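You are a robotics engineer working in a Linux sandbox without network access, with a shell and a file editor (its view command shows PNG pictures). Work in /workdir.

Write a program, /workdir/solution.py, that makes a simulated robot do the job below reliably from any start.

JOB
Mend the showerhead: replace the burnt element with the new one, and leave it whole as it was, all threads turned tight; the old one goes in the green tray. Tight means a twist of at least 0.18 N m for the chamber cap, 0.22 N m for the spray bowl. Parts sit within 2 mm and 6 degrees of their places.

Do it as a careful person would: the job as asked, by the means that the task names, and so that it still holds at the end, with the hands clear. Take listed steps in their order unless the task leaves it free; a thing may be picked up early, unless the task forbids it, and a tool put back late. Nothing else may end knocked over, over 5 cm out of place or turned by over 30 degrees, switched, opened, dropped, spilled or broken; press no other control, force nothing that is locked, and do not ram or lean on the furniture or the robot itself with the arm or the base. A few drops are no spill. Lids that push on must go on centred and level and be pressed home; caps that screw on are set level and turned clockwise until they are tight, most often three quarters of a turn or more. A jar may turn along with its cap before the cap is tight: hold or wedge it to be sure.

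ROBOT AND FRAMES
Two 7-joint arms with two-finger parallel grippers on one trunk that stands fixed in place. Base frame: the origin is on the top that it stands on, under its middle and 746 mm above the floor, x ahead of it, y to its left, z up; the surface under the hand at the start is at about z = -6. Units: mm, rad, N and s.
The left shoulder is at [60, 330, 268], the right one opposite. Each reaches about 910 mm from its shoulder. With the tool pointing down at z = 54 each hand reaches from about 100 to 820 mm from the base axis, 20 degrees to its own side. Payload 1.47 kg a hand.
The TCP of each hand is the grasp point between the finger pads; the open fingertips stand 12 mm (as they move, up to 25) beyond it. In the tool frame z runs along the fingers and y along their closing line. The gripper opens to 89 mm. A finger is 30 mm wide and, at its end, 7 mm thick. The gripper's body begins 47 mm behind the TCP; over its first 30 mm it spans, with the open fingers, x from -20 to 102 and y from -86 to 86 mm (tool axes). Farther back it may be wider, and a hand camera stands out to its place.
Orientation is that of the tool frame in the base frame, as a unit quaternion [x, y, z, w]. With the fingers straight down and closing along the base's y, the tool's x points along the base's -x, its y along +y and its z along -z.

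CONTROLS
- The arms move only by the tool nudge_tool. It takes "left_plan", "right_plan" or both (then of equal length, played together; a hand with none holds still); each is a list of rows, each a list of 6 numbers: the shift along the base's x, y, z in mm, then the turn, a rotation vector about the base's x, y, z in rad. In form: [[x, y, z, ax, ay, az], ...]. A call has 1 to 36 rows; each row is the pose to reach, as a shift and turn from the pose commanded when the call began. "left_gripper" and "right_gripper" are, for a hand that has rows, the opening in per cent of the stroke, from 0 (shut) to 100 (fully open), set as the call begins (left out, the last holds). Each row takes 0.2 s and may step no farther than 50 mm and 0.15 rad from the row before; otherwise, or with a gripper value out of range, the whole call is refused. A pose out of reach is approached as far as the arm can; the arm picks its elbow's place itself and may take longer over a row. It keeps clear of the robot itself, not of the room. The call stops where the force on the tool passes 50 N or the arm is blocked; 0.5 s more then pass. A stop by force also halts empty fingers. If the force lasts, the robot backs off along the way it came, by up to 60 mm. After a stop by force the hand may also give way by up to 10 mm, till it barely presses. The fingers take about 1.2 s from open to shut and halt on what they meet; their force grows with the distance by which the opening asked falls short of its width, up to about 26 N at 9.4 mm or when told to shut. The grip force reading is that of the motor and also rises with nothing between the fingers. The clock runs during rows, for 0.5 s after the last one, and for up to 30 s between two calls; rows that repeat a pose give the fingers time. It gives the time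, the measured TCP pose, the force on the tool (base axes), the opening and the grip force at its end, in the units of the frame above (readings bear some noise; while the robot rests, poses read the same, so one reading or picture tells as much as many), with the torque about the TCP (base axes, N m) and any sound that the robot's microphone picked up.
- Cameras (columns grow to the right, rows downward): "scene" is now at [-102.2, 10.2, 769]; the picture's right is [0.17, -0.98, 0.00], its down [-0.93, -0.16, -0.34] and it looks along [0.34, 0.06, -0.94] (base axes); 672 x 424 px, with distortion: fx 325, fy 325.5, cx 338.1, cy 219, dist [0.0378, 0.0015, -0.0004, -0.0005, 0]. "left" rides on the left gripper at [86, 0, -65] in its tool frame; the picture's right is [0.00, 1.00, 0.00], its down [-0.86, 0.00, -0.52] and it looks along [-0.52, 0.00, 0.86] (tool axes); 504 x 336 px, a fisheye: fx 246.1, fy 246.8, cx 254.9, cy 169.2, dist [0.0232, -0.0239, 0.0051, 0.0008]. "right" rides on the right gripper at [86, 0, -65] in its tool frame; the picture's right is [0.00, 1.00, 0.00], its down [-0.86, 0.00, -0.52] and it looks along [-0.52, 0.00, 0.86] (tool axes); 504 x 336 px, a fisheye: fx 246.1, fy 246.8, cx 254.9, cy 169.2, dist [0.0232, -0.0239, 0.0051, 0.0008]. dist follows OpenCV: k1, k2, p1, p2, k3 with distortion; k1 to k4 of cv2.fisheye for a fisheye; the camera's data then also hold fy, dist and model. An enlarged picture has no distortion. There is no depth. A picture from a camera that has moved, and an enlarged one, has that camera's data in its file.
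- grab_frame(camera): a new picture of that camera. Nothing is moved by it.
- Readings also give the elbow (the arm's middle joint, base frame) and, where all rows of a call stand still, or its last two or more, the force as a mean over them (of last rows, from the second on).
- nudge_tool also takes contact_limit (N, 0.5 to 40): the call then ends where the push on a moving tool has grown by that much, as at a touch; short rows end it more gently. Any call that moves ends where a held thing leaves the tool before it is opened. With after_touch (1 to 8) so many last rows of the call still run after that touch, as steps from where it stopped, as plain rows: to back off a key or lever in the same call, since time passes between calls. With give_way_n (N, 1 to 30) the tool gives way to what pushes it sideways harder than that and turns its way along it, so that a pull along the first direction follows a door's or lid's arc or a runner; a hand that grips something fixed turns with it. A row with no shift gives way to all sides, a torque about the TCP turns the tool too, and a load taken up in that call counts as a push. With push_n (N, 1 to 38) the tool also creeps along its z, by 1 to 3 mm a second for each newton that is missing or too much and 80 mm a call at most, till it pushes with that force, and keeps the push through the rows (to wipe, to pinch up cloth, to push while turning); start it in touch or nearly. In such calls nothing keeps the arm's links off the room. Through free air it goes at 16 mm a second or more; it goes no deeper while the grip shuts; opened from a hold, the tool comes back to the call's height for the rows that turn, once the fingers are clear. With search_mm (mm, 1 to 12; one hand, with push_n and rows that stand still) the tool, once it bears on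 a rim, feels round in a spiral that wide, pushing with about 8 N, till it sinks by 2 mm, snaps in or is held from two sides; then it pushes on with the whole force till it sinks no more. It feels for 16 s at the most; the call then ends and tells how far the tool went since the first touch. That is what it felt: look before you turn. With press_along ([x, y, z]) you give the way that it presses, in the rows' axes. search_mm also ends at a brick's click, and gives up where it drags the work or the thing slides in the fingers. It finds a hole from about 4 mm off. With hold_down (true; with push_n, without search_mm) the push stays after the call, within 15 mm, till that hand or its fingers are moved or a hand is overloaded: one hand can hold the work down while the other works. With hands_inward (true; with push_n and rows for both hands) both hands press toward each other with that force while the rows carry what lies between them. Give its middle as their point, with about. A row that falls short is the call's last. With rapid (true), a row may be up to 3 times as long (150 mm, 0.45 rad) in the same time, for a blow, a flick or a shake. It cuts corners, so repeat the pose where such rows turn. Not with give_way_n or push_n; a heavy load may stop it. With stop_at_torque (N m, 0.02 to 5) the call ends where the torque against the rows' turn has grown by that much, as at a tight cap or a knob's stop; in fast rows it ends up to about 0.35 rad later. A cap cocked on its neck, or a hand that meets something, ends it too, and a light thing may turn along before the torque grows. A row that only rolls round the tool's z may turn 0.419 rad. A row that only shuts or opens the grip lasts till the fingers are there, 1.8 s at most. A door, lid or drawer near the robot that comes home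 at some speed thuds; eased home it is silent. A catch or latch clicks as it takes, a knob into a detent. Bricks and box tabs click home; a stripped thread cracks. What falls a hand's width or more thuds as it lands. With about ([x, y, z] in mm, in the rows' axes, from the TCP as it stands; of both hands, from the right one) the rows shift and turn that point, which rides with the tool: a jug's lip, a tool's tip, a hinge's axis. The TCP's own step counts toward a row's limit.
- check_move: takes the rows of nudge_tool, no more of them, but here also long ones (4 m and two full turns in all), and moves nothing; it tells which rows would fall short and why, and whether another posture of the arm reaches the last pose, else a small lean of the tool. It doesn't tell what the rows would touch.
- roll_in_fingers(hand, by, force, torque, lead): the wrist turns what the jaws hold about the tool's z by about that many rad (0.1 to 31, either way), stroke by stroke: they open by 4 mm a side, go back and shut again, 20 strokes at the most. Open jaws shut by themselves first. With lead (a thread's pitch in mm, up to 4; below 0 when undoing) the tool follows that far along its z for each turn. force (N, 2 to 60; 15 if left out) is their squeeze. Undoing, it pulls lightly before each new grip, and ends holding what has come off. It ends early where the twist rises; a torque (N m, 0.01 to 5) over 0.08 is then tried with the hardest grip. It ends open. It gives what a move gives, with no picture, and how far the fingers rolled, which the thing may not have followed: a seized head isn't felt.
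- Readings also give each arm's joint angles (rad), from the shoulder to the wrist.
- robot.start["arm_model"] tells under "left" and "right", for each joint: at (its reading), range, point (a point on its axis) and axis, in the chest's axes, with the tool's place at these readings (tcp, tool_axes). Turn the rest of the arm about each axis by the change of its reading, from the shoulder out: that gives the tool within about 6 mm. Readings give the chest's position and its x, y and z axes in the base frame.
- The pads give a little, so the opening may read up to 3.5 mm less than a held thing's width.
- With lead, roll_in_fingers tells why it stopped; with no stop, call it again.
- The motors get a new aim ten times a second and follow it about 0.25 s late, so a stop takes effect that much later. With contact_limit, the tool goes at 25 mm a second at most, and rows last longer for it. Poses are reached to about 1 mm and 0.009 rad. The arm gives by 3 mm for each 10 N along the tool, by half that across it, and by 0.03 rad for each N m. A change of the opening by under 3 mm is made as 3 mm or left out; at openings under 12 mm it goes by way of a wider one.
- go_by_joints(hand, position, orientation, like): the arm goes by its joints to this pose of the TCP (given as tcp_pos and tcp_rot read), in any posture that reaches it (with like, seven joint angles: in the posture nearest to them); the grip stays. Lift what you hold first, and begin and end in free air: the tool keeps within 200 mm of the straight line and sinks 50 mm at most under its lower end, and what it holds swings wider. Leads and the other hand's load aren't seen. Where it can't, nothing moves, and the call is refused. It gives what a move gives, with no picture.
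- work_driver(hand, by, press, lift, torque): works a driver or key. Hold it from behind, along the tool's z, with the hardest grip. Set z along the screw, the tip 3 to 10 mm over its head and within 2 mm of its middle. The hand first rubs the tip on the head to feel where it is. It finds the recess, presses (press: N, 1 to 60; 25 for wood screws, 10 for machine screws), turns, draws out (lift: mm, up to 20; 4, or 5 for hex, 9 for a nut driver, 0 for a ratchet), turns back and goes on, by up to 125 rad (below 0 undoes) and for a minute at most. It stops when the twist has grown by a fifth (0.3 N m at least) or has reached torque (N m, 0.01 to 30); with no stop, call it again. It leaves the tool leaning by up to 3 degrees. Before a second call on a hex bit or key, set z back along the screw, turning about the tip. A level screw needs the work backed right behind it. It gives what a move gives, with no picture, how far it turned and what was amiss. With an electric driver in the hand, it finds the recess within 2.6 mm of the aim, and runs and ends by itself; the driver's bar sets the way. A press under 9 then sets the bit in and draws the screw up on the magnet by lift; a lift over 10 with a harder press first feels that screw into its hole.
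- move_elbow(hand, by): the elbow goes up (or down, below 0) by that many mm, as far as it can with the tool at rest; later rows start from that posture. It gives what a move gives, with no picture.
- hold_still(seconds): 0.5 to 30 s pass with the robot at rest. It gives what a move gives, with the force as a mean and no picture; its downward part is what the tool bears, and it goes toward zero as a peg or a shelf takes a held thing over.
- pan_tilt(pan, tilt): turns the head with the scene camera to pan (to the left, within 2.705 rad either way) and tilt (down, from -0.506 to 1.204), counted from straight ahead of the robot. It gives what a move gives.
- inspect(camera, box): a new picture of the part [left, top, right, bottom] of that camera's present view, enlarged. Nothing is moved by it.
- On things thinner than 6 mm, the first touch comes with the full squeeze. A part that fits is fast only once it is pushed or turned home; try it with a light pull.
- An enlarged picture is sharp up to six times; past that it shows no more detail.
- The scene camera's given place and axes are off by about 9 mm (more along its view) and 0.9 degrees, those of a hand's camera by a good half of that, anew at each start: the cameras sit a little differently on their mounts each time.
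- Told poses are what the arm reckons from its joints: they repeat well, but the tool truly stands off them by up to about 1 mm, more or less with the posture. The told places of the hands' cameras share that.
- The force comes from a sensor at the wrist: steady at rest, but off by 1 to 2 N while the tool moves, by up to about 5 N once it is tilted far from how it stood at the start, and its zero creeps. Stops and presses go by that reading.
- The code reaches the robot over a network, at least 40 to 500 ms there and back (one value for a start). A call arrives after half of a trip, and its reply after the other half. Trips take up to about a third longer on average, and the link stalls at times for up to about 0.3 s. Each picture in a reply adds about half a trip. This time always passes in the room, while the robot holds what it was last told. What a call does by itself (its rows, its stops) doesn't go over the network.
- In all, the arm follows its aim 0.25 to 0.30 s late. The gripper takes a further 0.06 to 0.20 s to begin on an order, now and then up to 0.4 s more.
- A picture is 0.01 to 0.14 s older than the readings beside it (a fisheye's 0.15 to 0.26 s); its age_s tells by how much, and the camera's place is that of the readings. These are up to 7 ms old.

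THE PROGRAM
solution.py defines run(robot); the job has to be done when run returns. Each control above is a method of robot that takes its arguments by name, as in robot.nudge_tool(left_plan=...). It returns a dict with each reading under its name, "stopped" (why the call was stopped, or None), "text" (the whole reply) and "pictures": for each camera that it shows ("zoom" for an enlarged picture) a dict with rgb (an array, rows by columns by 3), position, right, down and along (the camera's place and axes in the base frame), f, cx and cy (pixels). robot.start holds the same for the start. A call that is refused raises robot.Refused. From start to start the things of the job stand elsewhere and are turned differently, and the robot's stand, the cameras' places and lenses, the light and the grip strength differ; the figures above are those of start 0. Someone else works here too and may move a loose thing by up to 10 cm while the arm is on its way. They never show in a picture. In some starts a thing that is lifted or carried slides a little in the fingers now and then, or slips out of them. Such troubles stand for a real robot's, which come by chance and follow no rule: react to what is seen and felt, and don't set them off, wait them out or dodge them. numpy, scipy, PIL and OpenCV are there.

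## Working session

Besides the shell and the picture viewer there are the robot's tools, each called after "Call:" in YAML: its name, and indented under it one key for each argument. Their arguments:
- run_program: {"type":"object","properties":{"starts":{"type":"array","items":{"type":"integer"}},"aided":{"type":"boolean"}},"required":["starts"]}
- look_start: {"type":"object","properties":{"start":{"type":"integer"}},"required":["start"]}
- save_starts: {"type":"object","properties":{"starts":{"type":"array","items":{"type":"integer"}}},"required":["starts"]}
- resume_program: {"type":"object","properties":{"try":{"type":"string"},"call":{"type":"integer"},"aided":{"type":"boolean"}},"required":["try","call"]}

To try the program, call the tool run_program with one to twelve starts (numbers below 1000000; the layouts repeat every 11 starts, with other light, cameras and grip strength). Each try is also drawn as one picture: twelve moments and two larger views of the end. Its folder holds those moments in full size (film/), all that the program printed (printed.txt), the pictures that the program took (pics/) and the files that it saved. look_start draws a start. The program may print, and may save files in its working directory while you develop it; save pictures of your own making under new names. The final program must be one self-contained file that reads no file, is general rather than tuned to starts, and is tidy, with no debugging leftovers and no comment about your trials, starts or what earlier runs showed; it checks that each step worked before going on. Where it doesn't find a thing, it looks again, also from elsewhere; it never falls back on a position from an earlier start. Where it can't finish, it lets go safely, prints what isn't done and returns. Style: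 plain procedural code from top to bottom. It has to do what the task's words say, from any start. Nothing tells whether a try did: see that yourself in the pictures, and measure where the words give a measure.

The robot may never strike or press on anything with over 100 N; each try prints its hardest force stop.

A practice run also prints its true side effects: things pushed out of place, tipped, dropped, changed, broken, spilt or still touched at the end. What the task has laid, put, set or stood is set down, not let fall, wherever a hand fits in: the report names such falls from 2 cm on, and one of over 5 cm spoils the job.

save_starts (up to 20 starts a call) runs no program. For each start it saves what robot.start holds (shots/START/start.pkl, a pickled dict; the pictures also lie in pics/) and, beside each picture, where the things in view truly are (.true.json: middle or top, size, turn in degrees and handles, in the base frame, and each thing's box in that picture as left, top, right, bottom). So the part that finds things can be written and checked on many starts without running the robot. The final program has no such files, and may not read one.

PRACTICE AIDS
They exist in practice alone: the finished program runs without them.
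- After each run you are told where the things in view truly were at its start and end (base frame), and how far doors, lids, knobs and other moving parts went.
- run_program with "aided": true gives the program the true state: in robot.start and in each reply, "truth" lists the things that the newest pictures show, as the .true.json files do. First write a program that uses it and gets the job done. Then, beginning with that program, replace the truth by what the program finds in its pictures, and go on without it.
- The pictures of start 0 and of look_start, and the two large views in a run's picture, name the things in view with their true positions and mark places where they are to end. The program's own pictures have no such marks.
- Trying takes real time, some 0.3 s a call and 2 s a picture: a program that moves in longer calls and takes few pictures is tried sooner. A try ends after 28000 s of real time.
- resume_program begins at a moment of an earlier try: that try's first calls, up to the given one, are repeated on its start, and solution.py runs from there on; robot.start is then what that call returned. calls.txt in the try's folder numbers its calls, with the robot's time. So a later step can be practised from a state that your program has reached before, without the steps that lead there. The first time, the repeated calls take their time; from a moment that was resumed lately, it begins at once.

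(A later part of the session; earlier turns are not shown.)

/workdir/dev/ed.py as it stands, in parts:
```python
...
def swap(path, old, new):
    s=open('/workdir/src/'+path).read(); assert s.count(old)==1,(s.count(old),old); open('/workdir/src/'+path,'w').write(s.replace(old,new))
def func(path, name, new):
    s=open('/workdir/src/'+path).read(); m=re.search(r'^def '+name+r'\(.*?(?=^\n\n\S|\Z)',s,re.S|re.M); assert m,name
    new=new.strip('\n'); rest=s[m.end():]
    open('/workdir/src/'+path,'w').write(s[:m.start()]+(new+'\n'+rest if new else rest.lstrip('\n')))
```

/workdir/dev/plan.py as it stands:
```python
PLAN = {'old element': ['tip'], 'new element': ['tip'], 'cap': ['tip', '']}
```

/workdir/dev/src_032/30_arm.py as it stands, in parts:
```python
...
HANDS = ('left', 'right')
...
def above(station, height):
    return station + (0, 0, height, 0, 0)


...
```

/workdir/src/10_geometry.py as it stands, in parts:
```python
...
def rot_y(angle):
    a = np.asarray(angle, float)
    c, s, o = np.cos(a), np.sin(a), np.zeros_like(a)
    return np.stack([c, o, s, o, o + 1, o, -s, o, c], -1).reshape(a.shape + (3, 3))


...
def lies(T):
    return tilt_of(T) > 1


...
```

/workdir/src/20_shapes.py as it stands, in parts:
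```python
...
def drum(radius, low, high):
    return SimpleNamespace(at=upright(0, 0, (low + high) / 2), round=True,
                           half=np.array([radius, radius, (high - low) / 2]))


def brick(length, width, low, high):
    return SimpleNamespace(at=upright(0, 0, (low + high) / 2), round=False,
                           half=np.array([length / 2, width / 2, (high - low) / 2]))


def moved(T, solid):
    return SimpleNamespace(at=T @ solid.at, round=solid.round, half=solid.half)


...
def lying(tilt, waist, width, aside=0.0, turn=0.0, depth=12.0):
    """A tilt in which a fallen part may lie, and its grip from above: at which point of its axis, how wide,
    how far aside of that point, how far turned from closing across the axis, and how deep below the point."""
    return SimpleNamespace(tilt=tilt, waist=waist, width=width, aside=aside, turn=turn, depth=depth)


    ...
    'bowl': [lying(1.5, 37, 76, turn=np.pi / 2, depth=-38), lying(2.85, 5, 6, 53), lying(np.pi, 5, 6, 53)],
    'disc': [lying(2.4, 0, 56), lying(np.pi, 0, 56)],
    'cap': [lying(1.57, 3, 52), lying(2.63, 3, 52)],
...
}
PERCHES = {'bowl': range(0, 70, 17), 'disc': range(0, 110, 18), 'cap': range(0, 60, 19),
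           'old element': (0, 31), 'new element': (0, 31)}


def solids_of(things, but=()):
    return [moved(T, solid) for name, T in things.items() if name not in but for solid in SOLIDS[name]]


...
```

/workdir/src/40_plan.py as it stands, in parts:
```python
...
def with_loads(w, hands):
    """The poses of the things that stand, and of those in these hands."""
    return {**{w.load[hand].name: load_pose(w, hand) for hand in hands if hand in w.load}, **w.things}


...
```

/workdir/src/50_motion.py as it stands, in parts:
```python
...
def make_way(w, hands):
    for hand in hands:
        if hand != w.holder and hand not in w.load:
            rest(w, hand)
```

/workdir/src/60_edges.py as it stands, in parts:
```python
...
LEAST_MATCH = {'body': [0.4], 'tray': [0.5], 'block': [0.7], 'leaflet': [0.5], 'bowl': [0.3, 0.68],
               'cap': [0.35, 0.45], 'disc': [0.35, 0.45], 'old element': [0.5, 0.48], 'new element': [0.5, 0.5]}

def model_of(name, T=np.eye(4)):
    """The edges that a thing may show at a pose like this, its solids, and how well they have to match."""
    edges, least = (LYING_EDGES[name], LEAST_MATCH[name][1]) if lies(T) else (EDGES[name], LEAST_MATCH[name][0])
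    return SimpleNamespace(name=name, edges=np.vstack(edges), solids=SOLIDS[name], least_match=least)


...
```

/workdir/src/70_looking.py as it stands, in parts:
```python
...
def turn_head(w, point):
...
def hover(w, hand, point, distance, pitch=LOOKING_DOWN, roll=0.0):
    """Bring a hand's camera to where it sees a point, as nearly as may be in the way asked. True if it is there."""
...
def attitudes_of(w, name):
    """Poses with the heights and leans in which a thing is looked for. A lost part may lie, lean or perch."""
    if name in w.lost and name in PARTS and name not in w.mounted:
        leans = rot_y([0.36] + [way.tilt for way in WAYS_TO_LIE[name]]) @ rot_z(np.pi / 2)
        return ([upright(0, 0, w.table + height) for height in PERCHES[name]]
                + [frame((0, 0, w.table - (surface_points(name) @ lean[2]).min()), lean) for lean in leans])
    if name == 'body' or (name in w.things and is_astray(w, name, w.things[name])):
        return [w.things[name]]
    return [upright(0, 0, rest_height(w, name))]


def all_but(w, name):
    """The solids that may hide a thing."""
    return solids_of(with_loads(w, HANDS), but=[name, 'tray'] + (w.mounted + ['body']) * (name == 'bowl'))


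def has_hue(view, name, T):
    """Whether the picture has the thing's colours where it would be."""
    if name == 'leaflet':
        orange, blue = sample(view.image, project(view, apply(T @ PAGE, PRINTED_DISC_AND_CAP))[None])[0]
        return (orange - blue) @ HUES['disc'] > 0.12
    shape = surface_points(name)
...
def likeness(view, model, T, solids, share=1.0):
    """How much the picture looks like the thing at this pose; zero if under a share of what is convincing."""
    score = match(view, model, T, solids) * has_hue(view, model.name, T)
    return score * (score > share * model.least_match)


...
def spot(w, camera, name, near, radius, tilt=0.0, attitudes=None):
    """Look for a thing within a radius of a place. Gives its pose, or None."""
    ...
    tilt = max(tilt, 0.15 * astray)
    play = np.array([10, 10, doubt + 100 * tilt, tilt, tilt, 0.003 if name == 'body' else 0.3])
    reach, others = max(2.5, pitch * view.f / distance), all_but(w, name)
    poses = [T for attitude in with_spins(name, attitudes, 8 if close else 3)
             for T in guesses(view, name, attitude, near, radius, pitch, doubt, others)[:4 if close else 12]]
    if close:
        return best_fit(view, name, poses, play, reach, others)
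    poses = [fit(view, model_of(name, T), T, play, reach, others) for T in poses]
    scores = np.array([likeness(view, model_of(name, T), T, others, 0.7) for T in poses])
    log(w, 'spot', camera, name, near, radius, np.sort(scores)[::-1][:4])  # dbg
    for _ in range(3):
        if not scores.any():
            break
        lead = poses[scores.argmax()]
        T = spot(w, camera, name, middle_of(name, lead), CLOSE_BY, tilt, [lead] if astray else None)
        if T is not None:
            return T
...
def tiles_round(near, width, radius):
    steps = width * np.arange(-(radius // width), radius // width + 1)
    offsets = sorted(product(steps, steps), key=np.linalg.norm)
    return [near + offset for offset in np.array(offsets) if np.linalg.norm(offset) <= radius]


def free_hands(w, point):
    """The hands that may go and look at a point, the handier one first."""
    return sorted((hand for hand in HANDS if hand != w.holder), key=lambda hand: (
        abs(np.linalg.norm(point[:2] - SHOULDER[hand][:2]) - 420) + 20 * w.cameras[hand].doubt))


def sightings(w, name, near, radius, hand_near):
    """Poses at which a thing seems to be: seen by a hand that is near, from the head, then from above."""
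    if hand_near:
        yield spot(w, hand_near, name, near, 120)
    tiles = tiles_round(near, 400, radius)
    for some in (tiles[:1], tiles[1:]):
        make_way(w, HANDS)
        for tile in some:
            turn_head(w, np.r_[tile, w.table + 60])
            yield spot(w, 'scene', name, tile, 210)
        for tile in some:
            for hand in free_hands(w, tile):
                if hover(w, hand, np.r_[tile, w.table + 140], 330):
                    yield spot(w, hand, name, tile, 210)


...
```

```bash
cat /tmp/bash_jobs.1000/170bb3b15441/stdout | sed 's/array//; s/  */ /g' | cut -c1-90
```

```text
0:181 disc sc hidden 5.2 [0.56 0.53] [1.36] (([ 77.7, -78.6, 6.3]), 134) 0
0:184 disc ri hidden 4.7 [0.63 0.56] [1.46] (([ -66.3, -144.6, 6.8]), 126) 0
0:187 disc ri 1.6 [0.96 0.95] [2.73] (([-1. , 0.1, -0.6]), 1) 0
0:190 disc ri 1.6 [0.95 0.95] [2.71] (([-0.3, -0.3, -0.6]), 0) 0
0:193 disc ri 1.6 [0.95 0.95] [2.71] (([-0.1, -0. , -0.8]), 1) 0
0:232 cap ri 3.0 [0. 0.] [] None 90
13:236 disc sc 5.3 [0.93 0.93] [2.06] (([ 6.4, -0.7, 2.3]), 140) 180
13:239 disc ri 4.5 [0.92 0.92] [2.03] (([-1. , 0.3, 1.9]), 178) 180
13:242 disc ri 1.9 [0.97 0.95] [2.16] (([-0.8, 0.6, 0.7]), 177) 180
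13:245 disc ri 2.4 [0.97 0.96] [2.15] (([-0.9, 1. , 0.4]), 177) 180
13:249 disc ri 1.6 [0.95 0.86] [2.11] (([-1.2, 0. , 0.2]), 179) 180
13:285 cap ri 3.3 [0.8 0.76] [1.77] (([ 0.5, 0.4, -1.6]), 151) 151
13:292 cap sc 6.0 [0.91 0.9 ] [1.99] (([ 1.5, 0.1, -5.3]), 150) 151
13:296 cap ri 5.5 [0.74 0.74] [1.66] (([-0.8, 0.4, -7.9]), 151) 151
13:302 cap ri 2.1 [0.84 0.84] [1.86] (([-1. , 0. , -1.7]), 151) 151
13:305 cap ri 2.5 [0.85 0.85] [1.91] (([-0.9, 0.3, -2.1]), 151) 151
13:308 cap ri 2.4 [0.87 0.87] [1.95] (([-0.4, 0.4, -1.7]), 151) 151
13:329 old ri 17.5 [0.41 0.38] [0.0, 0.0, 0.0] None 95
13:338 old sc 27.2 [0.69 0.67] [1.42] (([ 77.9, -116. , 26.8]), 2) 95
13:342 old ri 24.6 [0.57 0.54] [1.12] (([ 79.6, -119.1, 11.4]), 3) 95
13:345 old ri 9.2 [0.56 0.49] [1.34] (([-0.1, 1.1, -5.7]), 96) 95
13:348 old ri 9.7 [0.61 0.45] [1.35] (([ 0.6, 0.7, -6.2]), 97) 95
13:351 old ri 9.4 [0.42 0.42] [1.17] (([-0.6, 0.3, -0.3]), 96) 95
13:370 new ri 17.8 [0.4 0.36] [0.0, 0.0] None 95
13:376 new sc 35.8 [0.52 0.52] [1.04] (([ 5.1, 0. , -1.1]), 95) 95
13:379 new ri 42.2 [0.44 0.43] [0.0, 0.0, 0.0] None 95
13:382 new ri 10.2 [0.78 0.59] [1.55] (([ 0.1, -0.7, 2.9]), 96) 95
13:385 new ri 10.3 [0.61 0.6 ] [1.54] (([0.1, 0.1, 2.2]), 96) 95
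13:388 new ri 9.7 [0.77 0.5 ] [1.52] (([-0.2, -0.3, 2.9]), 97) 95
3:209 disc sc hidden 5.3 [0.58 0.37] [1.15] (([ 87.7, -119.8, 6. ]), 136) 0
3:212 disc ri hidden 4.8 [0.56 0.56] [1.85] (([-51.2, -70.7, 6.7]), 142) 0
3:215 disc ri 1.6 [0.9 0.73] [2.56] (([-0.5, -0. , -1.5]), 1) 0
3:218 disc ri 1.6 [0.88 0.63] [2.52] (([-0.2, -0.6, -1.2]), 1) 0
3:222 disc ri 1.6 [0.89 0.88] [2.53] (([-0.4, 1.5, -0.9]), 0) 0
3:261 cap ri 3.2 [0.64 0.58] [1.41] (([-0.8, -0.5, -1.1]), 149) 151
4:251 disc ri 3.3 [0.77 0.77] [2.22] (([-0.8, 1.1, -0.1]), 2) 0
4:256 disc sc 5.6 [0.81 0.8 ] [2.31] (([-0.5, 1.4, 2.5]), 1) 0
4:260 disc ri 4.8 [0.78 0.78] [1.74] (([ 1.2, 0.3, -16.8]), 180) 0
4:263 disc ri 1.6 [0.94 0.94] [2.67] (([-0.8, 0.7, -1.3]), 0) 0
4:266 disc ri 1.6 [0.93 0.92] [2.06] (([ -1. , 0.5, -15. ]), 176) 0
4:270 disc ri 1.6 [0.95 0.94] [2.69] (([-0.9, 0. , -1.3]), 1) 0
4:314 cap ri hidden 3.2 [0. 0.] [] None 90
4:321 cap sc 7.2 [0.76 0.74] [1.69] (([ 0.9, 1.5, -1.7]), 90) 90
4:325 cap ri 6.4 [0.76 0.67] [1.73] (([-0.7, 1.3, -0. ]), 91) 90
4:328 cap ri 2.3 [0.86 0.68] [1.91] (([ 0.1, -0.2, 0.6]), 92) 90
4:331 cap ri 2.3 [0.83 0.72] [1.91] (([1.1, 0.6, 0.9]), 92) 90
4:338 cap ri 2.0 [0.83 0.79] [1.81] (([-1.4, 0.2, 1.1]), 90) 90
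4:357 old ri hidden 15.2 [0.63 0.58] [1.91] (([113.5, 255.7, 5.5]), 45) 95
4:365 old sc 41.2 [0.48 0.44] [0.0, 0.0, 0.0] None 95
4:369 old ri 35.0 [0.48 0.42] [0.0, 0.0, 0.0] None 95
4:374 old ri 10.2 [0.77 0.65] [1.59] (([ 0.3, -0.4, 4.8]), 94) 95
4:377 old ri 10.2 [0.75 0.72] [1.55] (([ 0.4, 0.6, -1.7]), 95) 95
4:380 old ri 10.0 [0.54 0.52] [1.39] (([ 0.5, 0.4, -0.2]), 93) 95
4:399 new ri 18.4 [0.38 0.37] [0.0, 0.0] None 95
4:404 new sc 47.6 [0.37 0.36] [0.0, 0.0, 0.0] None 95
4:407 new ri 42.7 [0.41 0.36] [0.0, 0.0, 0.0] None 95
4:410 new ri 10.6 [0.72 0.52] [1.57] (([0. , 0.5, 1.2]), 95) 95
4:413 new ri 11.3 [0.59 0.56] [1.47] (([-0.1, 0.2, 0.8]), 96) 95
4:416 new ri 10.1 [0.68 0.51] [1.48] (([-0.1, -0.6, 1.6]), 96) 95
5:178 disc ri 3.5 [0.77 0.77] [2.2] (([ 1.1, -0.1, -1.7]), 1) 0
5:184 disc sc 5.9 [0.8 0.78] [2.28] (([ 1.4, 0.8, -6.7]), 0) 0
5:188 disc ri 4.9 [0.83 0.83] [2.36] (([ 0.4, 1.2, -5.2]), 1) 0
5:191 disc ri 2.1 [0.94 0.93] [2.09] (([ 0.4, 0.5, -15.1]), 179) 0
5:194 disc ri 1.7 [0.93 0.9 ] [2.07] (([ 0.6, 0.2, -15.1]), 178) 0
5:198 disc ri 2.7 [0.93 0.93] [2.66] (([ 0.5, 0.5, -1.2]), 0) 0
5:257 cap ri 3.4 [0.47 0. ] [1.31] (([-2.1, 4.3, -8.6]), 8) 151
5:261 cap sc 7.1 [0.89 0.88] [1.98] (([ 1.5, -2.4, -11.1]), 150) 151
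5:264 cap ri 6.6 [0.84 0.81] [1.84] (([ 0.4, -0.2, -3.3]), 151) 151
5:267 cap ri 1.9 [0.83 0.76] [1.9] (([-0.5, -0.2, -2. ]), 150) 151
5:270 cap ri 2.0 [0.81 0.72] [1.82] (([ 0.6, -0.6, -0.6]), 151) 151
5:273 cap ri 1.9 [0.84 0.77] [1.86] (([-0.3, -0.5, -0.9]), 151) 151
51:193 disc sc hidden 5.7 [0.77 0.54] [0.0, 1.38] (([206.1, -92.8, 3.4]), 131) 0
51:196 disc ri hidden 4.8 [0.66 0.48] [1.49] (([ 62.7, -215. , 6.3]), 126) 0
51:202 disc ri 2.1 [0.92 0.68] [2.64] (([-0.7, -0.2, -1.9]), 0) 0
51:205 disc ri 1.7 [0.92 0.71] [2.61] (([-0.5, -0.4, -1.7]), 0) 0
51:208 disc ri 2.0 [0.83 0.54] [2.36] (([-0.6, -0.7, -3.1]), 0) 0
51:257 cap ri 3.6 [0.8 0.79] [1.8] (([-0.7, 0. , -2.6]), 150) 151
51:262 cap sc 6.9 [0.9 0.88] [2.04] (([-3.6, -0.9, 2.1]), 156) 151
51:266 cap ri 5.9 [0.8 0.79] [1.79] (([-0.1, 1. , -0.6]), 151) 151
51:269 cap ri 1.9 [0.77 0.76] [1.71] (([ 0.7, -0. , 0.7]), 149) 151
51:272 cap ri 1.9 [0.81 0.75] [1.78] (([ 0.1, -0.6, -1.6]), 150) 151
51:275 cap ri 2.2 [0.79 0.76] [1.77] (([-0.2, -0.8, -1.5]), 150) 151
51:294 old ri 13.2 [0.5 0.48] [1.09] (([-67.2, 53.6, 19.6]), 18) 151
51:300 old sc 26.1 [0.7 0.53] [1.53] (([-191.9, -89.2, 1.6]), 10) 151
51:304 old ri 24.3 [0.63 0.61] [1.25] (([-187.1, -90.1, 1.5]), 0) 151
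51:307 old ri 6.9 [0.47 0.41] [0.0] None 151
51:310 old ri 10.5 [0.55 0.55] [1.15] (([ 9.4, 3. , -16.1]), 96) 151
51:313 old ri 6.1 [0.44 0.41] [0.0] None 151
51:347 new ri 15.1 [0.59 0.58] [1.26] (([-1. , 0.5, -1.3]), 95) 95
51:353 new sc 39.4 [0.45 0.44] [0.0, 1.01] (([-243. , -73.8, -4. ]), 101) 95
51:356 new ri 34.6 [0.45 0.43] [0.0, 0.0, 1.0] (([ 14.8, -19.4, -11.2]), 9) 95
51:359 new ri 9.7 [0.79 0.61] [1.64] (([ 0.7, 0. , -2.6]), 94) 95
51:362 new ri 9.8 [0.77 0.62] [1.7] (([ 0.8, 0.1, -0.5]), 95) 95
51:365 new ri 9.7 [0.75 0.6 ] [1.65] (([ 1.1, -0. , 0.7]), 96) 95
8:234 disc ri hidden 2.0 [0. 0.] [] None 180
8:239 disc sc 5.4 [0.91 0.91] [2.02] (([ 3.3, 0.9, -0.4]), 179) 180
8:242 disc ri 4.7 [0.91 0.91] [2.02] (([ 0.7, 1.5, -1.2]), 178) 180
8:245 disc ri 1.6 [0.97 0.97] [2.16] (([ 0.1, 0.5, -0.9]), 179) 180
8:248 disc ri 1.6 [0.97 0.97] [2.15] (([-0.4, 0.4, -1.3]), 179) 180
8:252 disc ri 1.6 [0.95 0.72] [2.12] (([ 0.2, 0.2, -1. ]), 180) 180
8:302 cap ri 3.1 [0.72 0.63] [1.62] (([ 1.1, 1.5, -2.3]), 151) 151
8:311 cap sc 5.7 [0.89 0.88] [1.98] (([ 3.8, 1.3, -1.1]), 150) 151
8:315 cap ri 4.9 [0.72 0.7 ] [1.59] (([ 0.6, 1.5, -4.2]), 151) 151
8:318 cap ri 1.9 [0.79 0.59] [1.85] (([ 1.5, 0.6, -5.1]), 150) 151
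8:321 cap ri 1.9 [0.82 0.61] [1.82] (([ 1. , 0.7, -1.2]), 151) 151
8:325 cap ri 2.1 [0.77 0.64] [1.73] (([ 0.7, 0.5, -1.7]), 150) 151
8:343 old ri 16.3 [0.37 0.37] [0.0, 0.0] None 95
8:351 old sc 24.7 [0.72 0.71] [1.51] (([ 114.5, -102.1, 17.3]), 3) 95
8:355 old ri 25.9 [0.67 0.65] [1.31] (([ 111.5, -102.7, 14.9]), 1) 95
8:361 old ri 9.1 [0.48 0.43] [1.42] (([-0.8, 1. , -1.6]), 94) 95
8:364 old ri 9.2 [0.53 0.43] [1.3] (([-0.8, 0.6, 0.2]), 96) 95
8:368 old ri 9.7 [0.48 0.35] [1.07] (([-1.9, 1.3, -6.1]), 98) 95
8:385 new ri hidden 15.9 [0.6 0.41] [1.56] (([-0.9, 4.9, -2.1]), 90) 95
8:392 new sc 32.7 [0.45 0.44] [0.0, 0.0, 0.0] None 95
8:399 new ri 32.9 [0.67 0.51] [1.36] (([39.5, 14.7, -2.8]), 96) 95
8:402 new ri 11.0 [0.67 0.59] [1.57] (([-0.4, 0.8, -0.2]), 94) 95
8:405 new ri 9.7 [0.69 0.59] [1.58] (([-0.3, 1.3, 0.9]), 96) 95
8:408 new ri 9.4 [0.59 0.57] [1.46] (([-0.6, 1.4, 0.2]), 95) 95
```

```bash
cd /workdir && cat > /tmp/e.py <<'E'
exec(open('/workdir/dev/ed.py').read())
swap('20_shapes.py',"[lying(2.4, 0, 56), lying(np.pi, 0, 56)]","[lying(np.pi, 0, 56)]")
swap('20_shapes.py',"""PERCHES = {""","""
# The heights at which a fallen part may stand on something, and the tilts in which it may lean on something.
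PERCHES = {""")
swap('20_shapes.py',"""'new element': (0, 31)}
""","""'new element': (0, 31)}
LEANS = {'bowl': [0.36], 'disc': [0.4], 'cap': [0.36], 'old element': [], 'new element': []}
""")
swap('60_edges.py',"'cap': [0.35, 0.45], 'disc': [0.35, 0.45]","'cap': [0.35, 0.5], 'disc': [0.35, 0.75]")
swap('70_looking.py',"rot_y([0.36] + [way.tilt","rot_y(LEANS[name] + [way.tilt")
func('70_looking.py','all_but','''
def all_but(w, name):
    """The solids that may hide a thing. A lost element is not looked for where the other one is."""
    solids = solids_of(with_loads(w, HANDS), but=[name, 'tray'] + (w.mounted + ['body']) * (name == 'bowl'))
    if name in w.lost and name == 'old element':
        solids.append(moved(w.things['new element'], drum(28, 0, 100)))
    if name in w.lost and name == 'new element':
        solids.append(moved(w.things['tray'], brick(130, 100, 0, 70)))
    return solids
''')
swap('70_looking.py',"likeness(view, model_of(name, T), T, others, 0.7) for T in poses])","likeness(view, model_of(name, T), T, others, 0.7) * (1 - 0.12 * lies(T)) for T in poses])")
func('70_looking.py','sightings','''
def scan(w, camera, name, near, radius):
    """Look round a place; for a lost element a quarter at a time, as it takes fine detail to know one that lies."""
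    if name in w.lost and 'element' in name:
        for corner in product((-radius / 2, radius / 2), repeat=2):
            yield spot(w, camera, name, near + corner, radius / 2)
    else:
        yield spot(w, camera, name, near, radius)


def sightings(w, name, near, radius, hand_near):
    """Poses at which a thing seems to be: seen by a hand that is near, from the head, then from above."""
    if hand_near:
        yield from scan(w, hand_near, name, near, 120)
    tiles = tiles_round(near, 400, radius)
    for some in (tiles[:1], tiles[1:]):
        make_way(w, HANDS)
        for tile in some:
            turn_head(w, np.r_[tile, w.table + 60])
            yield from scan(w, 'scene', name, tile, 210)
        for tile in some:
            for hand in free_hands(w, tile):
                if hover(w, hand, np.r_[tile, w.table + 140], 330):
                    yield from scan(w, hand, name, tile, 210)
''')
E
python3 /tmp/e.py && echo "PLAN = {}" > dev/plan.py && python3 dev/build.py dev/dbg.py dev/plan.py dev/drop.py
```

```text
2188 lines
```

Call:
run_program:
  starts: [8,40,42,45]
  aided: true

```text
start 8: the program ran to its end; ended at 910 s after 537 calls; force stops 0; side effects: none; picture: runs/034_start8/film.png
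truly, at the start (base frame, mm): showerhead body middle [104.0, 179.0, 31.0], turned -88.0 degrees; new element middle [193.0, 37.0, 31.0], turned 49.0 degrees; spray bowl middle [106.0, 140.0, 89.0], turned -88.0 degrees; green tray top [85.0, -127.0, 4.0], turned -86.0 degrees; showerhead leaflet middle [385.0, 37.0, 132.0], turned -85.0 degrees
truly, at the end (base frame, mm): showerhead body middle [112.0, 179.0, 31.0], turned -88.0 degrees; new element middle [113.0, 141.0, 58.0], turned -87.0 degrees; spray bowl middle [113.0, 141.0, 89.0], turned -89.0 degrees; burnt element middle [81.0, -102.0, 18.0], turned 119.0 degrees; green tray top [85.0, -130.0, 4.0], turned -86.0 degrees
The showerhead is mended.
END new [ 0  0 58]t0 bowl[ 0  0 89]t0 old t 95 (21, 22, 430) (114, 325) cpu 41

start 40: the program ran to its end; ended at 774 s after 385 calls; force stops 0; side effects: none; picture: runs/034_start40/film.png
truly, at the start (base frame, mm): showerhead body middle [165.0, 142.0, 24.0], turned -52.0 degrees; new element middle [104.0, -15.0, 24.0], turned 155.0 degrees; spray bowl middle [189.0, 111.0, 82.0], turned -52.0 degrees; green tray top [74.0, -152.0, -3.0], turned -104.0 degrees; showerhead leaflet middle [388.0, 128.0, 125.0], turned -88.0 degrees; small wooden block middle [213.0, -25.0, 0.0], turned -88.0 degrees
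truly, at the end (base frame, mm): showerhead body middle [211.0, 168.0, 24.0], turned -82.0 degrees; new element middle [155.0, -76.0, 7.0], turned 146.0 degrees; baffle disc middle [143.0, 55.0, 1.0], turned -65.0 degrees; chamber cap middle [80.0, 131.0, 20.0], turned -72.0 degrees; spray bowl middle [309.0, -186.0, 37.0], turned 135.0 degrees; burnt element middle [67.0, -147.0, 11.0], turned -86.0 degrees; green tray top [72.0, -144.0, -3.0], turned -106.0 degrees
The bowl slipped out of the right hand.
SLIP at [218. 129. 134.] now [218.0, 129.0, 88.0] tilt 0 288.7
The new element slipped out of the right hand.
SLIP at [105. -15.  79.] now [154.0, -74.0, 7.0] tilt 95 597.9
Stopped: the new element can not be turned upright.
Not done: plug in the new element, screw the chamber cap tight, put back the baffle disc, screw the spray bowl tight.
END new [ -61 -206   14]t95 bowl[  93 -316   44]t0 old t 95 (23, 21, 190) (140, 297) cpu 105

start 42: the program ran to its end; ended at 1598 s after 765 calls; force stops 0; side effects: none; picture: runs/034_start42/film.png
truly, at the start (base frame, mm): showerhead body middle [122.0, -173.0, 27.0], turned -91.0 degrees; new element middle [229.0, -469.0, 27.0], turned 48.0 degrees; spray bowl middle [121.0, -211.0, 86.0], turned -91.0 degrees; showerhead leaflet middle [433.0, -107.0, 129.0], turned -78.0 degrees; small wooden block middle [209.0, -362.0, 3.0], turned -94.0 degrees
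truly, at the end (base frame, mm): showerhead body middle [126.0, -164.0, 27.0], turned -92.0 degrees; new element middle [125.0, -202.0, 54.0], turned 87.0 degrees; spray bowl middle [124.0, -203.0, 86.0], turned -91.0 degrees; burnt element middle [94.0, -530.0, 15.0], turned 68.0 degrees; green tray top [93.0, -525.0, 0.0], turned -87.0 degrees; small wooden block middle [209.0, -362.0, 3.0], turned -94.0 degrees
The showerhead is mended.
END new [ 0  0 58]t0 bowl[-1 -1 90]t0 old t 95 (28, 21, 306) (116, 344) cpu 48

start 45: the program ran to its end; ended at 689 s after 356 calls; force stops 1, the hardest at 58 N; side effects: none; picture: runs/034_start45/film.png
truly, at the start (base frame, mm): showerhead body middle [159.0, 169.0, 30.0], turned -87.0 degrees; new element middle [149.0, -9.0, 30.0], turned -130.0 degrees; spray bowl middle [162.0, 130.0, 88.0], turned -87.0 degrees; green tray top [42.0, -146.0, 3.0], turned -136.0 degrees; showerhead leaflet middle [465.0, 109.0, 131.0], turned -105.0 degrees; small wooden block middle [224.0, -88.0, 6.0], turned -97.0 degrees
truly, at the end (base frame, mm): showerhead body middle [204.0, 169.0, 30.0], turned -102.0 degrees; new element middle [145.0, -114.0, 13.0], turned 42.0 degrees; baffle disc middle [196.0, 131.0, 102.0], turned -102.0 degrees; chamber cap middle [196.0, 131.0, 78.0], turned -102.0 degrees; spray bowl middle [178.0, -3.0, 43.0], turned -156.0 degrees; green tray top [42.0, -146.0, 3.0], turned -136.0 degrees
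SLID bowl [ 44.48   0.   -20.45] 71 300.7
MOVED bowl [85. 26.] 326.0
HANDED bowl ['right'] 204 230
SLID bowl [-23.22   0.02   4.7 ] 34 434.8
SLID bowl [-22.72  -0.22   4.62] 35 443.0
SLID bowl [-22.08   0.12   9.06] 33 457.8
SLID bowl [-22.28  -0.44   8.7 ] 33 474.0
SLID bowl [-20.    -0.22  13.49] 30 488.6
The bowl slipped out of the right hand.
SLIP at [ 10. 150. 149.] now [168.0, -9.0, 43.0] tilt 163 499.1
Stopped: an arm ran into something unseen.
Not done: take off the spray bowl, take off the baffle disc, take off the chamber cap, lay the burnt element in the tray, plug in the new element, screw the chamber cap tight, put back the baffle disc, screw the spray bowl tight.
END new [ -51 -245   14]t95 bowl[ -18 -134   44]t163 old t None (9, 24, 195) (157, 211) cpu 68
```

```bash
cd /workdir && grep -vE "settle|best fit" runs/034_start45/log.txt | awk '$1>=118' | cut -c1-170 | head -120
```

```text
120  215.8 undo 2.26 None [-0.5 -2.2  1.7] -0.03 [197.1 132.6 145.7]
128  233.8 undo 3.14 None [-0.3 -1.1  0.4] -0.05 [197.3 131.4 147.4]
129  235.2      > nudge_tool stopped in row 3 (right hand): touch
129  235.2 pull False 0.2 0.0
136  252.0 undo 3.14 None [ 1.4 -0.5 -0.2] -0.03 [196.8 131.1 149.8]
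137  253.7      > nudge_tool stopped in row 4 (right hand): touch
137  253.7 pull False 0.5 0.0
144  270.9 undo 3.14 None [-0.3  0.1 -0.7] 0.0 [196.9 131.7 151.7]
145  273.3 pull True 1.5 4.0
150  286.5 travel right 24 [ 346.91 -183.4   169.3    -0.08    0.  ] True
152  292.6      > go_by_joints the right upper arm leant on something, up to 20 N
153  294.2      > go_by_joints the right upper arm leant on something, up to 7 N
157  300.7 swing right True [ 346.91 -183.4   169.3    -0.08    0.  ]
159  300.7 HELD bowl true [ 44.48   0.   -20.45] 71
161  308.6      > nudge_tool stopped in row 9 (right hand): touch
161  308.6 set down True 1.4 [-0.2 -0.1  0.6]
167  316.0 travel right 3 [ 347.2  -183.9   160.7    -0.07    0.01] True
169  316.0 spot right bowl [ 347.54 -183.83] 120 [0.78 0.78 0.34 0.34]
172  326.0 travel right 10 [ 334.95 -199.14  271.79   -0.05    0.35] True
173  326.0 spot right bowl [ 390.59 -176.06] 30 [0.84 0.72 0.68 0.28]
174  326.0 SEEN bowl [84.59 26.25 50.68] ASTRAY err [ 2.54  1.02 -3.97] tilt 86.58 86
183  344.9 NO ROUTE left [ 398.42 -172.04  174.58   -0.19    0.  ]
190  356.0 swing left False [ 398.42 -172.04  174.58   -0.19    0.  ]
192  356.0 SEEN bowl [ -4.81   6.14 -10.9 ] ASTRAY err [ -2.06   6.76 -14.3 ] tilt 85.85 86
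195  361.2 travel left 9 [ 393.79 -166.23  164.16   -0.18    0.  ] True
196  361.2 SEEN bowl [-0.3  -0.47 -0.05] ASTRAY err [ -2.42   6.4  -14.43] tilt 85.96 86
211  391.1 offered [-1.25 -1.47  1.7   2.73  0.08  1.15  0.13] [238.44 108.05 170.56]
215  400.6 travel right 27 [238.35 108.11 332.56  -0.14  -0.  ] True
216  400.6 SEEN bowl [14.03 12.85  0.52] ASTRAY err [ 0.69  0.55 -1.49] tilt 3.2 3
219  404.5 travel right 5 [250.69 115.5  332.92  -0.26   0.05] True
220  404.5 SEEN bowl [-0.28  0.19 -0.42] ASTRAY err [ 0.52  0.72 -1.91] tilt 3.18 3
229  420.4      > nudge_tool stopped in row 5 (right hand): touch
230  424.7 NO ROUTE left [310. 500. 400.   0.   0.]
230  424.7 NO ROUTE left [310. 500. 400.   0.   0.]
233  434.8 travel right 35 [ 346.7  -183.09  169.6    -0.08   -0.01] True
234  434.8 HELD bowl true [-23.22   0.02   4.7 ] 34
235  438.8      > nudge_tool stopped in row 13 (right hand): touch
235  438.8 set down True 29.3 [-0.8 -0.5  1. ]
238  443.0 travel right 7 [ 286.7  -228.09  169.6    -0.03   -0.01] True
239  443.0 HELD bowl true [-22.72  -0.22   4.62] 35
240  447.1      > nudge_tool stopped in row 13 (right hand): touch
240  447.1 set down True 29.2 [-0.2  0.   1.1]
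244  457.8 travel right 31 [ 61.54 146.67 169.6   -0.39  -0.01] True
245  457.8 HELD bowl true [-22.08   0.12   9.06] 33
248  463.7      > nudge_tool stopped in row 12 (right hand): touch
248  463.7 set down True 32.4 [0.3 0.1 0.1]
252  474.0 travel right 30 [ 226.6  -213.19  169.6     0.17   -0.01] True
253  474.0 HELD bowl true [-22.28  -0.44   8.7 ] 33
254  477.9      > nudge_tool stopped in row 12 (right hand): touch
254  477.9 set down True 32.7 [ 0.  -0.4  0.6]
258  488.6 travel right 33 [  1.71 161.28 169.6    0.67  -0.01] True
259  488.6 HELD bowl true [-20.    -0.22  13.49] 30
260  492.4      > nudge_tool stopped in row 11 (right hand): touch
260  492.4 set down True 35.9 [ 0.1 -0.1  0.9]
263  497.4      > nudge_tool heard: thud | stopped in row 7 (right hand): the held thing left the tool; the commanded pose is now the measured one
263  497.4 travel right 32 [ 166.54 -198.33  169.6     0.29   -0.01] False
266  499.1 spot right bowl [ 10.14 149.92] 120 [0.55 0.5  0.49 0.48]
273  520.0 travel left 34 [310. 500. 400.   0.   0.] True
278  533.6 travel right 31 [ 310. -500.  400.    0.    0.] True
279  533.6 spot scene bowl [ 10.14 149.92] 210 [0.79 0.79 0.79 0.78]
283  549.0 travel right 30 [145.44 -60.76 254.11  -0.09   0.35] True
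284  549.0 spot right bowl [168.77  -5.23] 30 [0.78 0.77 0.77 0.64]
285  549.0 SEEN bowl [0. 0. 0.] ASTRAY err [18.09 14.6   0.1 ] tilt 159.25 163
293  570.0 travel left 27 [206.96 -45.09 153.04   1.85   0.  ] True
295  570.0 spot right bowl [186.09   5.6 ] 120 [0.69 0.67 0.62 0.56]
302  593.1 travel right 30 [144.12 -55.62 251.7   -0.1    0.35] True
304  596.2 swing right False [144.12 -55.62 251.7   -0.1    0.35]
305  596.2 spot right bowl [167.45  -0.09] 30 [0.77 0.77 0.77 0.58]
306  596.2 SEEN bowl [ 5.71  4.02 -0.9 ] ASTRAY err [-0.01  2.08 -1.67] tilt 162.68 163
312  610.3      > check_move left hand would fall short: row 27, 28, 29, 30, 31, 32, 33, 34, 35, 36 (row 27: the arm would meet the robot's body; short by 5.0 mm and 1.01
313  610.3      > check_move left hand would fall short: row 27, 28, 29, 30, 31, 32, 33, 34, 35, 36 (row 27: the arm would meet the robot's body; short by 9.0 mm and 0.99
314  610.3      > check_move left hand would fall short: row 28, 29, 30, 31, 32, 33, 34, 35, 36 (row 28: the arm would meet the robot's body; short by 1.0 mm and 1.03 rad
314  610.3 NO ROUTE left [206.03 -45.65 152.04  -1.38   0.  ]
318  619.2 swing left False [206.03 -45.65 152.04  -1.38   0.  ]
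320  619.2 SEEN bowl [  4.52   3.19 -12.76] ASTRAY err [  5.36   4.62 -14.53] tilt 163.13 163
323  623.0 travel left 3 [214.06 -40.21 139.27  -1.33   0.  ] True
324  623.0 SEEN bowl [-0.63  0.55 -0.4 ] ASTRAY err [  4.35   5.35 -14.87] tilt 162.84 163
342  657.5      > go_by_joints the left upper arm leant on something, up to 45 N | hardest press of base, trunk or arm so far: 36 N | stopped (left hand): the arm was blo
346  664.9      > nudge_tool the left upper arm leant on something, up to 30 N | hardest press of base, trunk or arm so far: 37 N
347  669.1      > nudge_tool hardest press of base, trunk or arm so far: 37 N
347  669.1 travel left 35 [213.2  -40.   138.4   -1.33   0.  ] True
348  673.0      > nudge_tool hardest press of base, trunk or arm so far: 37 N
349  676.5      > nudge_tool hardest press of base, trunk or arm so far: 37 N
350  678.1      > nudge_tool hardest press of base, trunk or arm so far: 37 N
351  680.3      > nudge_tool hardest press of base, trunk or arm so far: 37 N
352  682.8      > go_by_joints hardest press of base, trunk or arm so far: 37 N
353  684.4      > go_by_joints hardest press of base, trunk or arm so far: 37 N
354  686.8      > go_by_joints hardest press of base, trunk or arm so far: 37 N
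355  688.4      > go_by_joints hardest press of base, trunk or arm so far: 37 N
356  688.4 body [204.0, 169.0, 30.0] -102.0 0 [-1.0, 61.0]
356  688.4 new element [145.0, -114.0, 13.0] 42.0 95 [-12.0, 38.0]
356  688.4 bowl [178.0, -3.0, 43.0] -156.0 163 [-17.0, 103.0]
356  688.4 leaflet [465.0, 109.0, 131.0] -105.0 0 [-1.0, 264.0]
356  688.4 block [229.0, -91.0, 6.0] -99.0 0 [-1.0, 13.0]
356  688.4 tray [42.0, -146.0, 3.0] -136.0 0 [-1.0, 27.0]
356  688.4 cap [196.0, 131.0, 78.0] -102.0 0 [51.0, 106.0]
356  688.4 disc [196.0, 131.0, 102.0] -102.0 0 [94.0, 111.0]
```

View /workdir/runs/034_start45/film.png

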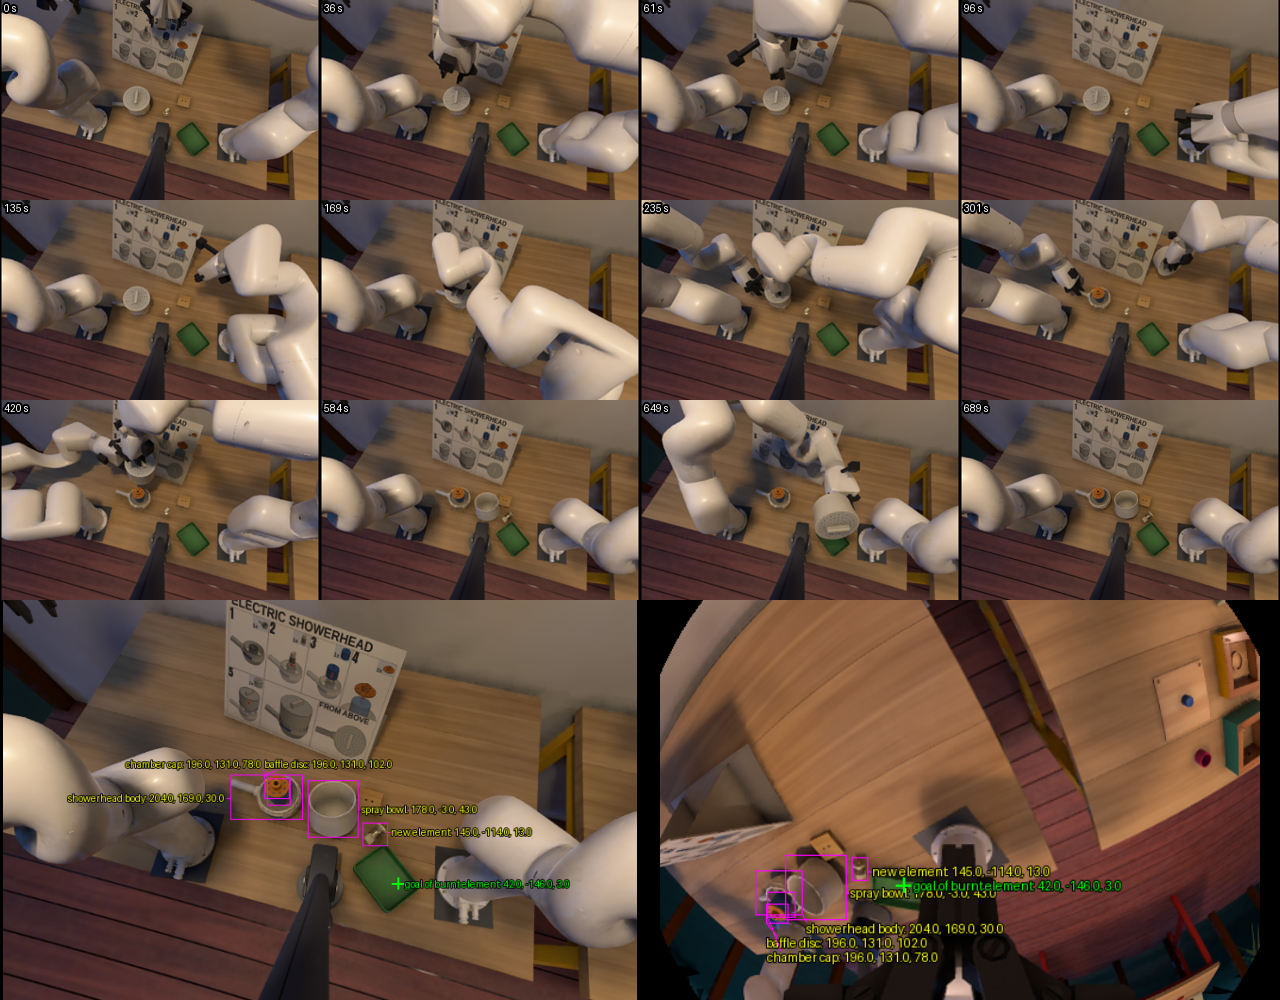

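```bash
cd /workdir && sed -n '149,158p;334,343p' runs/034_start45/calls.txt | cut -c1-420; grep -h "leant" runs/0[23]*/log.txt | cut -c1-110 | head -20; grep -c "swing .* True \[" runs/03[024]*/log.txt | tr '\n' ' '
```

```text
149 285.2 s nudge_tool
150 286.5 s nudge_tool
151 291.1 s go_by_joints
152 292.6 s go_by_joints
153 294.2 s go_by_joints
154 295.7 s go_by_joints
155 297.4 s go_by_joints
156 299.1 s go_by_joints
157 300.7 s go_by_joints
158 301.0 s check_move
334 644.2 s go_by_joints
335 647.1 s go_by_joints
336 649.0 s go_by_joints
337 651.5 s go_by_joints
338 653.2 s go_by_joints
339 655.3 s go_by_joints
340 657.5 s go_by_joints
341 659.2 s go_by_joints
342 659.7 s check_move
343 664.9 s nudge_tool
150  280.2      > nudge_tool the right upper arm leant on something, up to 10 N
151  282.1      > nudge_tool the right upper arm leant on something, up to 100 N | hardest press of base, trun
152  283.1      > nudge_tool the right upper arm leant on something, up to 31 N | hardest press of base, trunk
145  247.7      > nudge_tool the right forearm leant on something, up to 9 N
146  249.5      > nudge_tool the right forearm leant on something, up to 18 N | heard: thud
147  253.1      > hold_still the right forearm leant on something, up to 11 N
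148  254.7      > nudge_tool the right forearm leant on something, up to 11 N
182  324.6      > nudge_tool the right forearm leant on something, up to 25 N | stopped in row 16 (right hand)
183  329.9      > nudge_tool the right forearm leant on something, up to 13 N
187  338.7      > go_by_joints the right upper arm leant on something, up to 33 N
188  340.4      > hold_still the right upper arm leant on something, up to 25 N
191  342.7      > nudge_tool the right upper arm leant on something, up to 31 N | stopped in row 4 (right hand
152  292.6      > go_by_joints the right upper arm leant on something, up to 20 N
153  294.2      > go_by_joints the right upper arm leant on something, up to 7 N
342  657.5      > go_by_joints the left upper arm leant on something, up to 45 N | hardest press of base, trun
346  664.9      > nudge_tool the left upper arm leant on something, up to 30 N | hardest press of base, trunk 
runs/030_start32/log.txt:0 runs/030_start33/log.txt:1 runs/030_start34/log.txt:2 runs/030_start35/log.txt:0 runs/030_start36/log.txt:1 runs/030_start37/log.txt:3 runs/030_start40/log.txt:1 runs/032_start33/log.txt:2 runs/032_start40/log.txt:0 runs/032_start42/log.txt:0 runs/032_start43/log.txt:1 runs/032_start44/log.txt:2 runs/032_start45/log.txt:1 runs/032_start47/log.txt:0 runs/032_start48/log.txt:2 runs/032_start49/log.txt:1 runs/032_start50/log.txt:2 runs/032_start51/log.txt:0 runs/032_start55/log.txt:2 runs/034_start40/log.txt:1 runs/034_start42/log.txt:2 runs/034_start45/log.txt:1 runs/034_start8/log.txt:3 
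```

```bash
cd /workdir && grep -vE "settle|best fit" runs/034_start40/log.txt | awk '$2>=585' | cut -c1-170 | head -70
```

```text
310  596.0      > nudge_tool stopped in row 4 (right hand): the held thing left the tool; the commanded pose is now the measured one
310  596.0 travel right 16 [216.93 125.84 149.4    0.46   0.3 ] False
313  597.9 spot right new element [ 45.4  -75.52] 60.0 [0.43 0.   0.   0.  ]
315  597.9 spot right new element [45.4  44.48] 60.0 [0. 0. 0. 0.]
316  597.9 spot right new element [165.4  -75.52] 60.0 [0.32 0.   0.   0.  ]
318  597.9 spot right new element [165.4   44.48] 60.0 [ 0.  0. -0.  0.]
325  626.2 spot scene new element [   0.4  -120.52] 105.0 [0.54 0.36 0.   0.  ]
327  626.2 spot scene new element [ 0.4  89.48] 105.0 [0.32 0.   0.   0.  ]
329  626.2 spot scene new element [ 210.4  -120.52] 105.0 [0.57 0.35 0.33 0.  ]
333  664.2 travel right 33 [133.59 -71.08 175.79  -0.12   0.35] True
335  667.7 swing right False [133.59 -71.08 175.79  -0.12   0.35]
336  667.7 spot right new element [157.13 -75.21] 30 [0.66 0.53 0.46 0.43]
337  667.7 SEEN new element [0. 0. 0.] ASTRAY err [ 0.24 -0.71  1.76] tilt 99.88 95
349  701.6 travel left 31 [ 297.02 -157.2   275.38   -0.1     0.2 ] True
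350  701.6 SEEN bowl [3.   6.43 4.63] err [2.93 6.04 2.77] -0.3 tilt 0
353  709.0 swing left False [ 330.91 -187.17  201.02   -2.46    0.  ]
354  709.0 SEEN bowl [ -0.05 -12.52   5.7 ] ASTRAY err [ 2.77 -6.18  4.34] tilt 0.41 0
356  715.1 travel left 17 [ 337.22 -132.56  189.52   -0.96    0.4 ] True
357  715.1 SEEN bowl [ 4.11 10.15 -2.38] err [6.98 3.68 1.46] -0.3 tilt 0
359  720.5 swing left False [ 329.61 -189.71  201.75    0.66   -0.3 ]
360  720.5 SEEN bowl [-7.44  0.55  6.02] ASTRAY err [-0.35  4.1   4.65] tilt 0.21 0
362  726.0 travel left 14 [ 295.03 -196.99  207.04    1.93    0.  ] True
363  726.0 SEEN bowl [-5.57 -5.33 -0.43] ASTRAY err [-5.63 -0.98  4.22] tilt 0.53 0
363  726.0 calibrated left 5 [   2.86   -5.83    2.59    0.2     0.3    -0.01  309.4  -186.78   -8.91 -134.59] 1.17
363  726.0 SEEN bowl [6.42 0.32 0.  ] err [ 0.4  -0.78 -1.91] -0.3 tilt 0
366  732.3 travel left 13 [154.24 -74.71  79.09   1.61   0.  ] True
367  732.3 SEEN new element [-1.32 -0.09  1.64] ASTRAY err [-0.92 -1.42 -2.27] tilt 99.95 95
375  753.3 travel left 3 [153.3 -75.8  80.8   1.6  -0. ] True
377  760.3      > nudge_tool stopped in row 11 (left hand): touch
385  773.7 body [211.0, 168.0, 24.0] -82.0 0 [-7.0, 55.0]
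385  773.7 new element [155.0, -76.0, 7.0] 146.0 95 [-13.0, 27.0]
385  773.7 bowl [309.0, -186.0, 37.0] 135.0 0 [-7.0, 82.0]
385  773.7 leaflet [388.0, 128.0, 125.0] -88.0 0 [-7.0, 258.0]
385  773.7 block [222.0, -25.0, 0.0] -94.0 0 [-7.0, 7.0]
385  773.7 tray [72.0, -144.0, -3.0] -106.0 0 [-7.0, 21.0]
385  773.7 disc [143.0, 55.0, 1.0] -65.0 0 [-7.0, 10.0]
385  773.7 cap [80.0, 131.0, 20.0] -72.0 0 [-7.0, 48.0]
385  773.7 old element [67.0, -147.0, 11.0] -86.0 95 [-9.0, 32.0]
```

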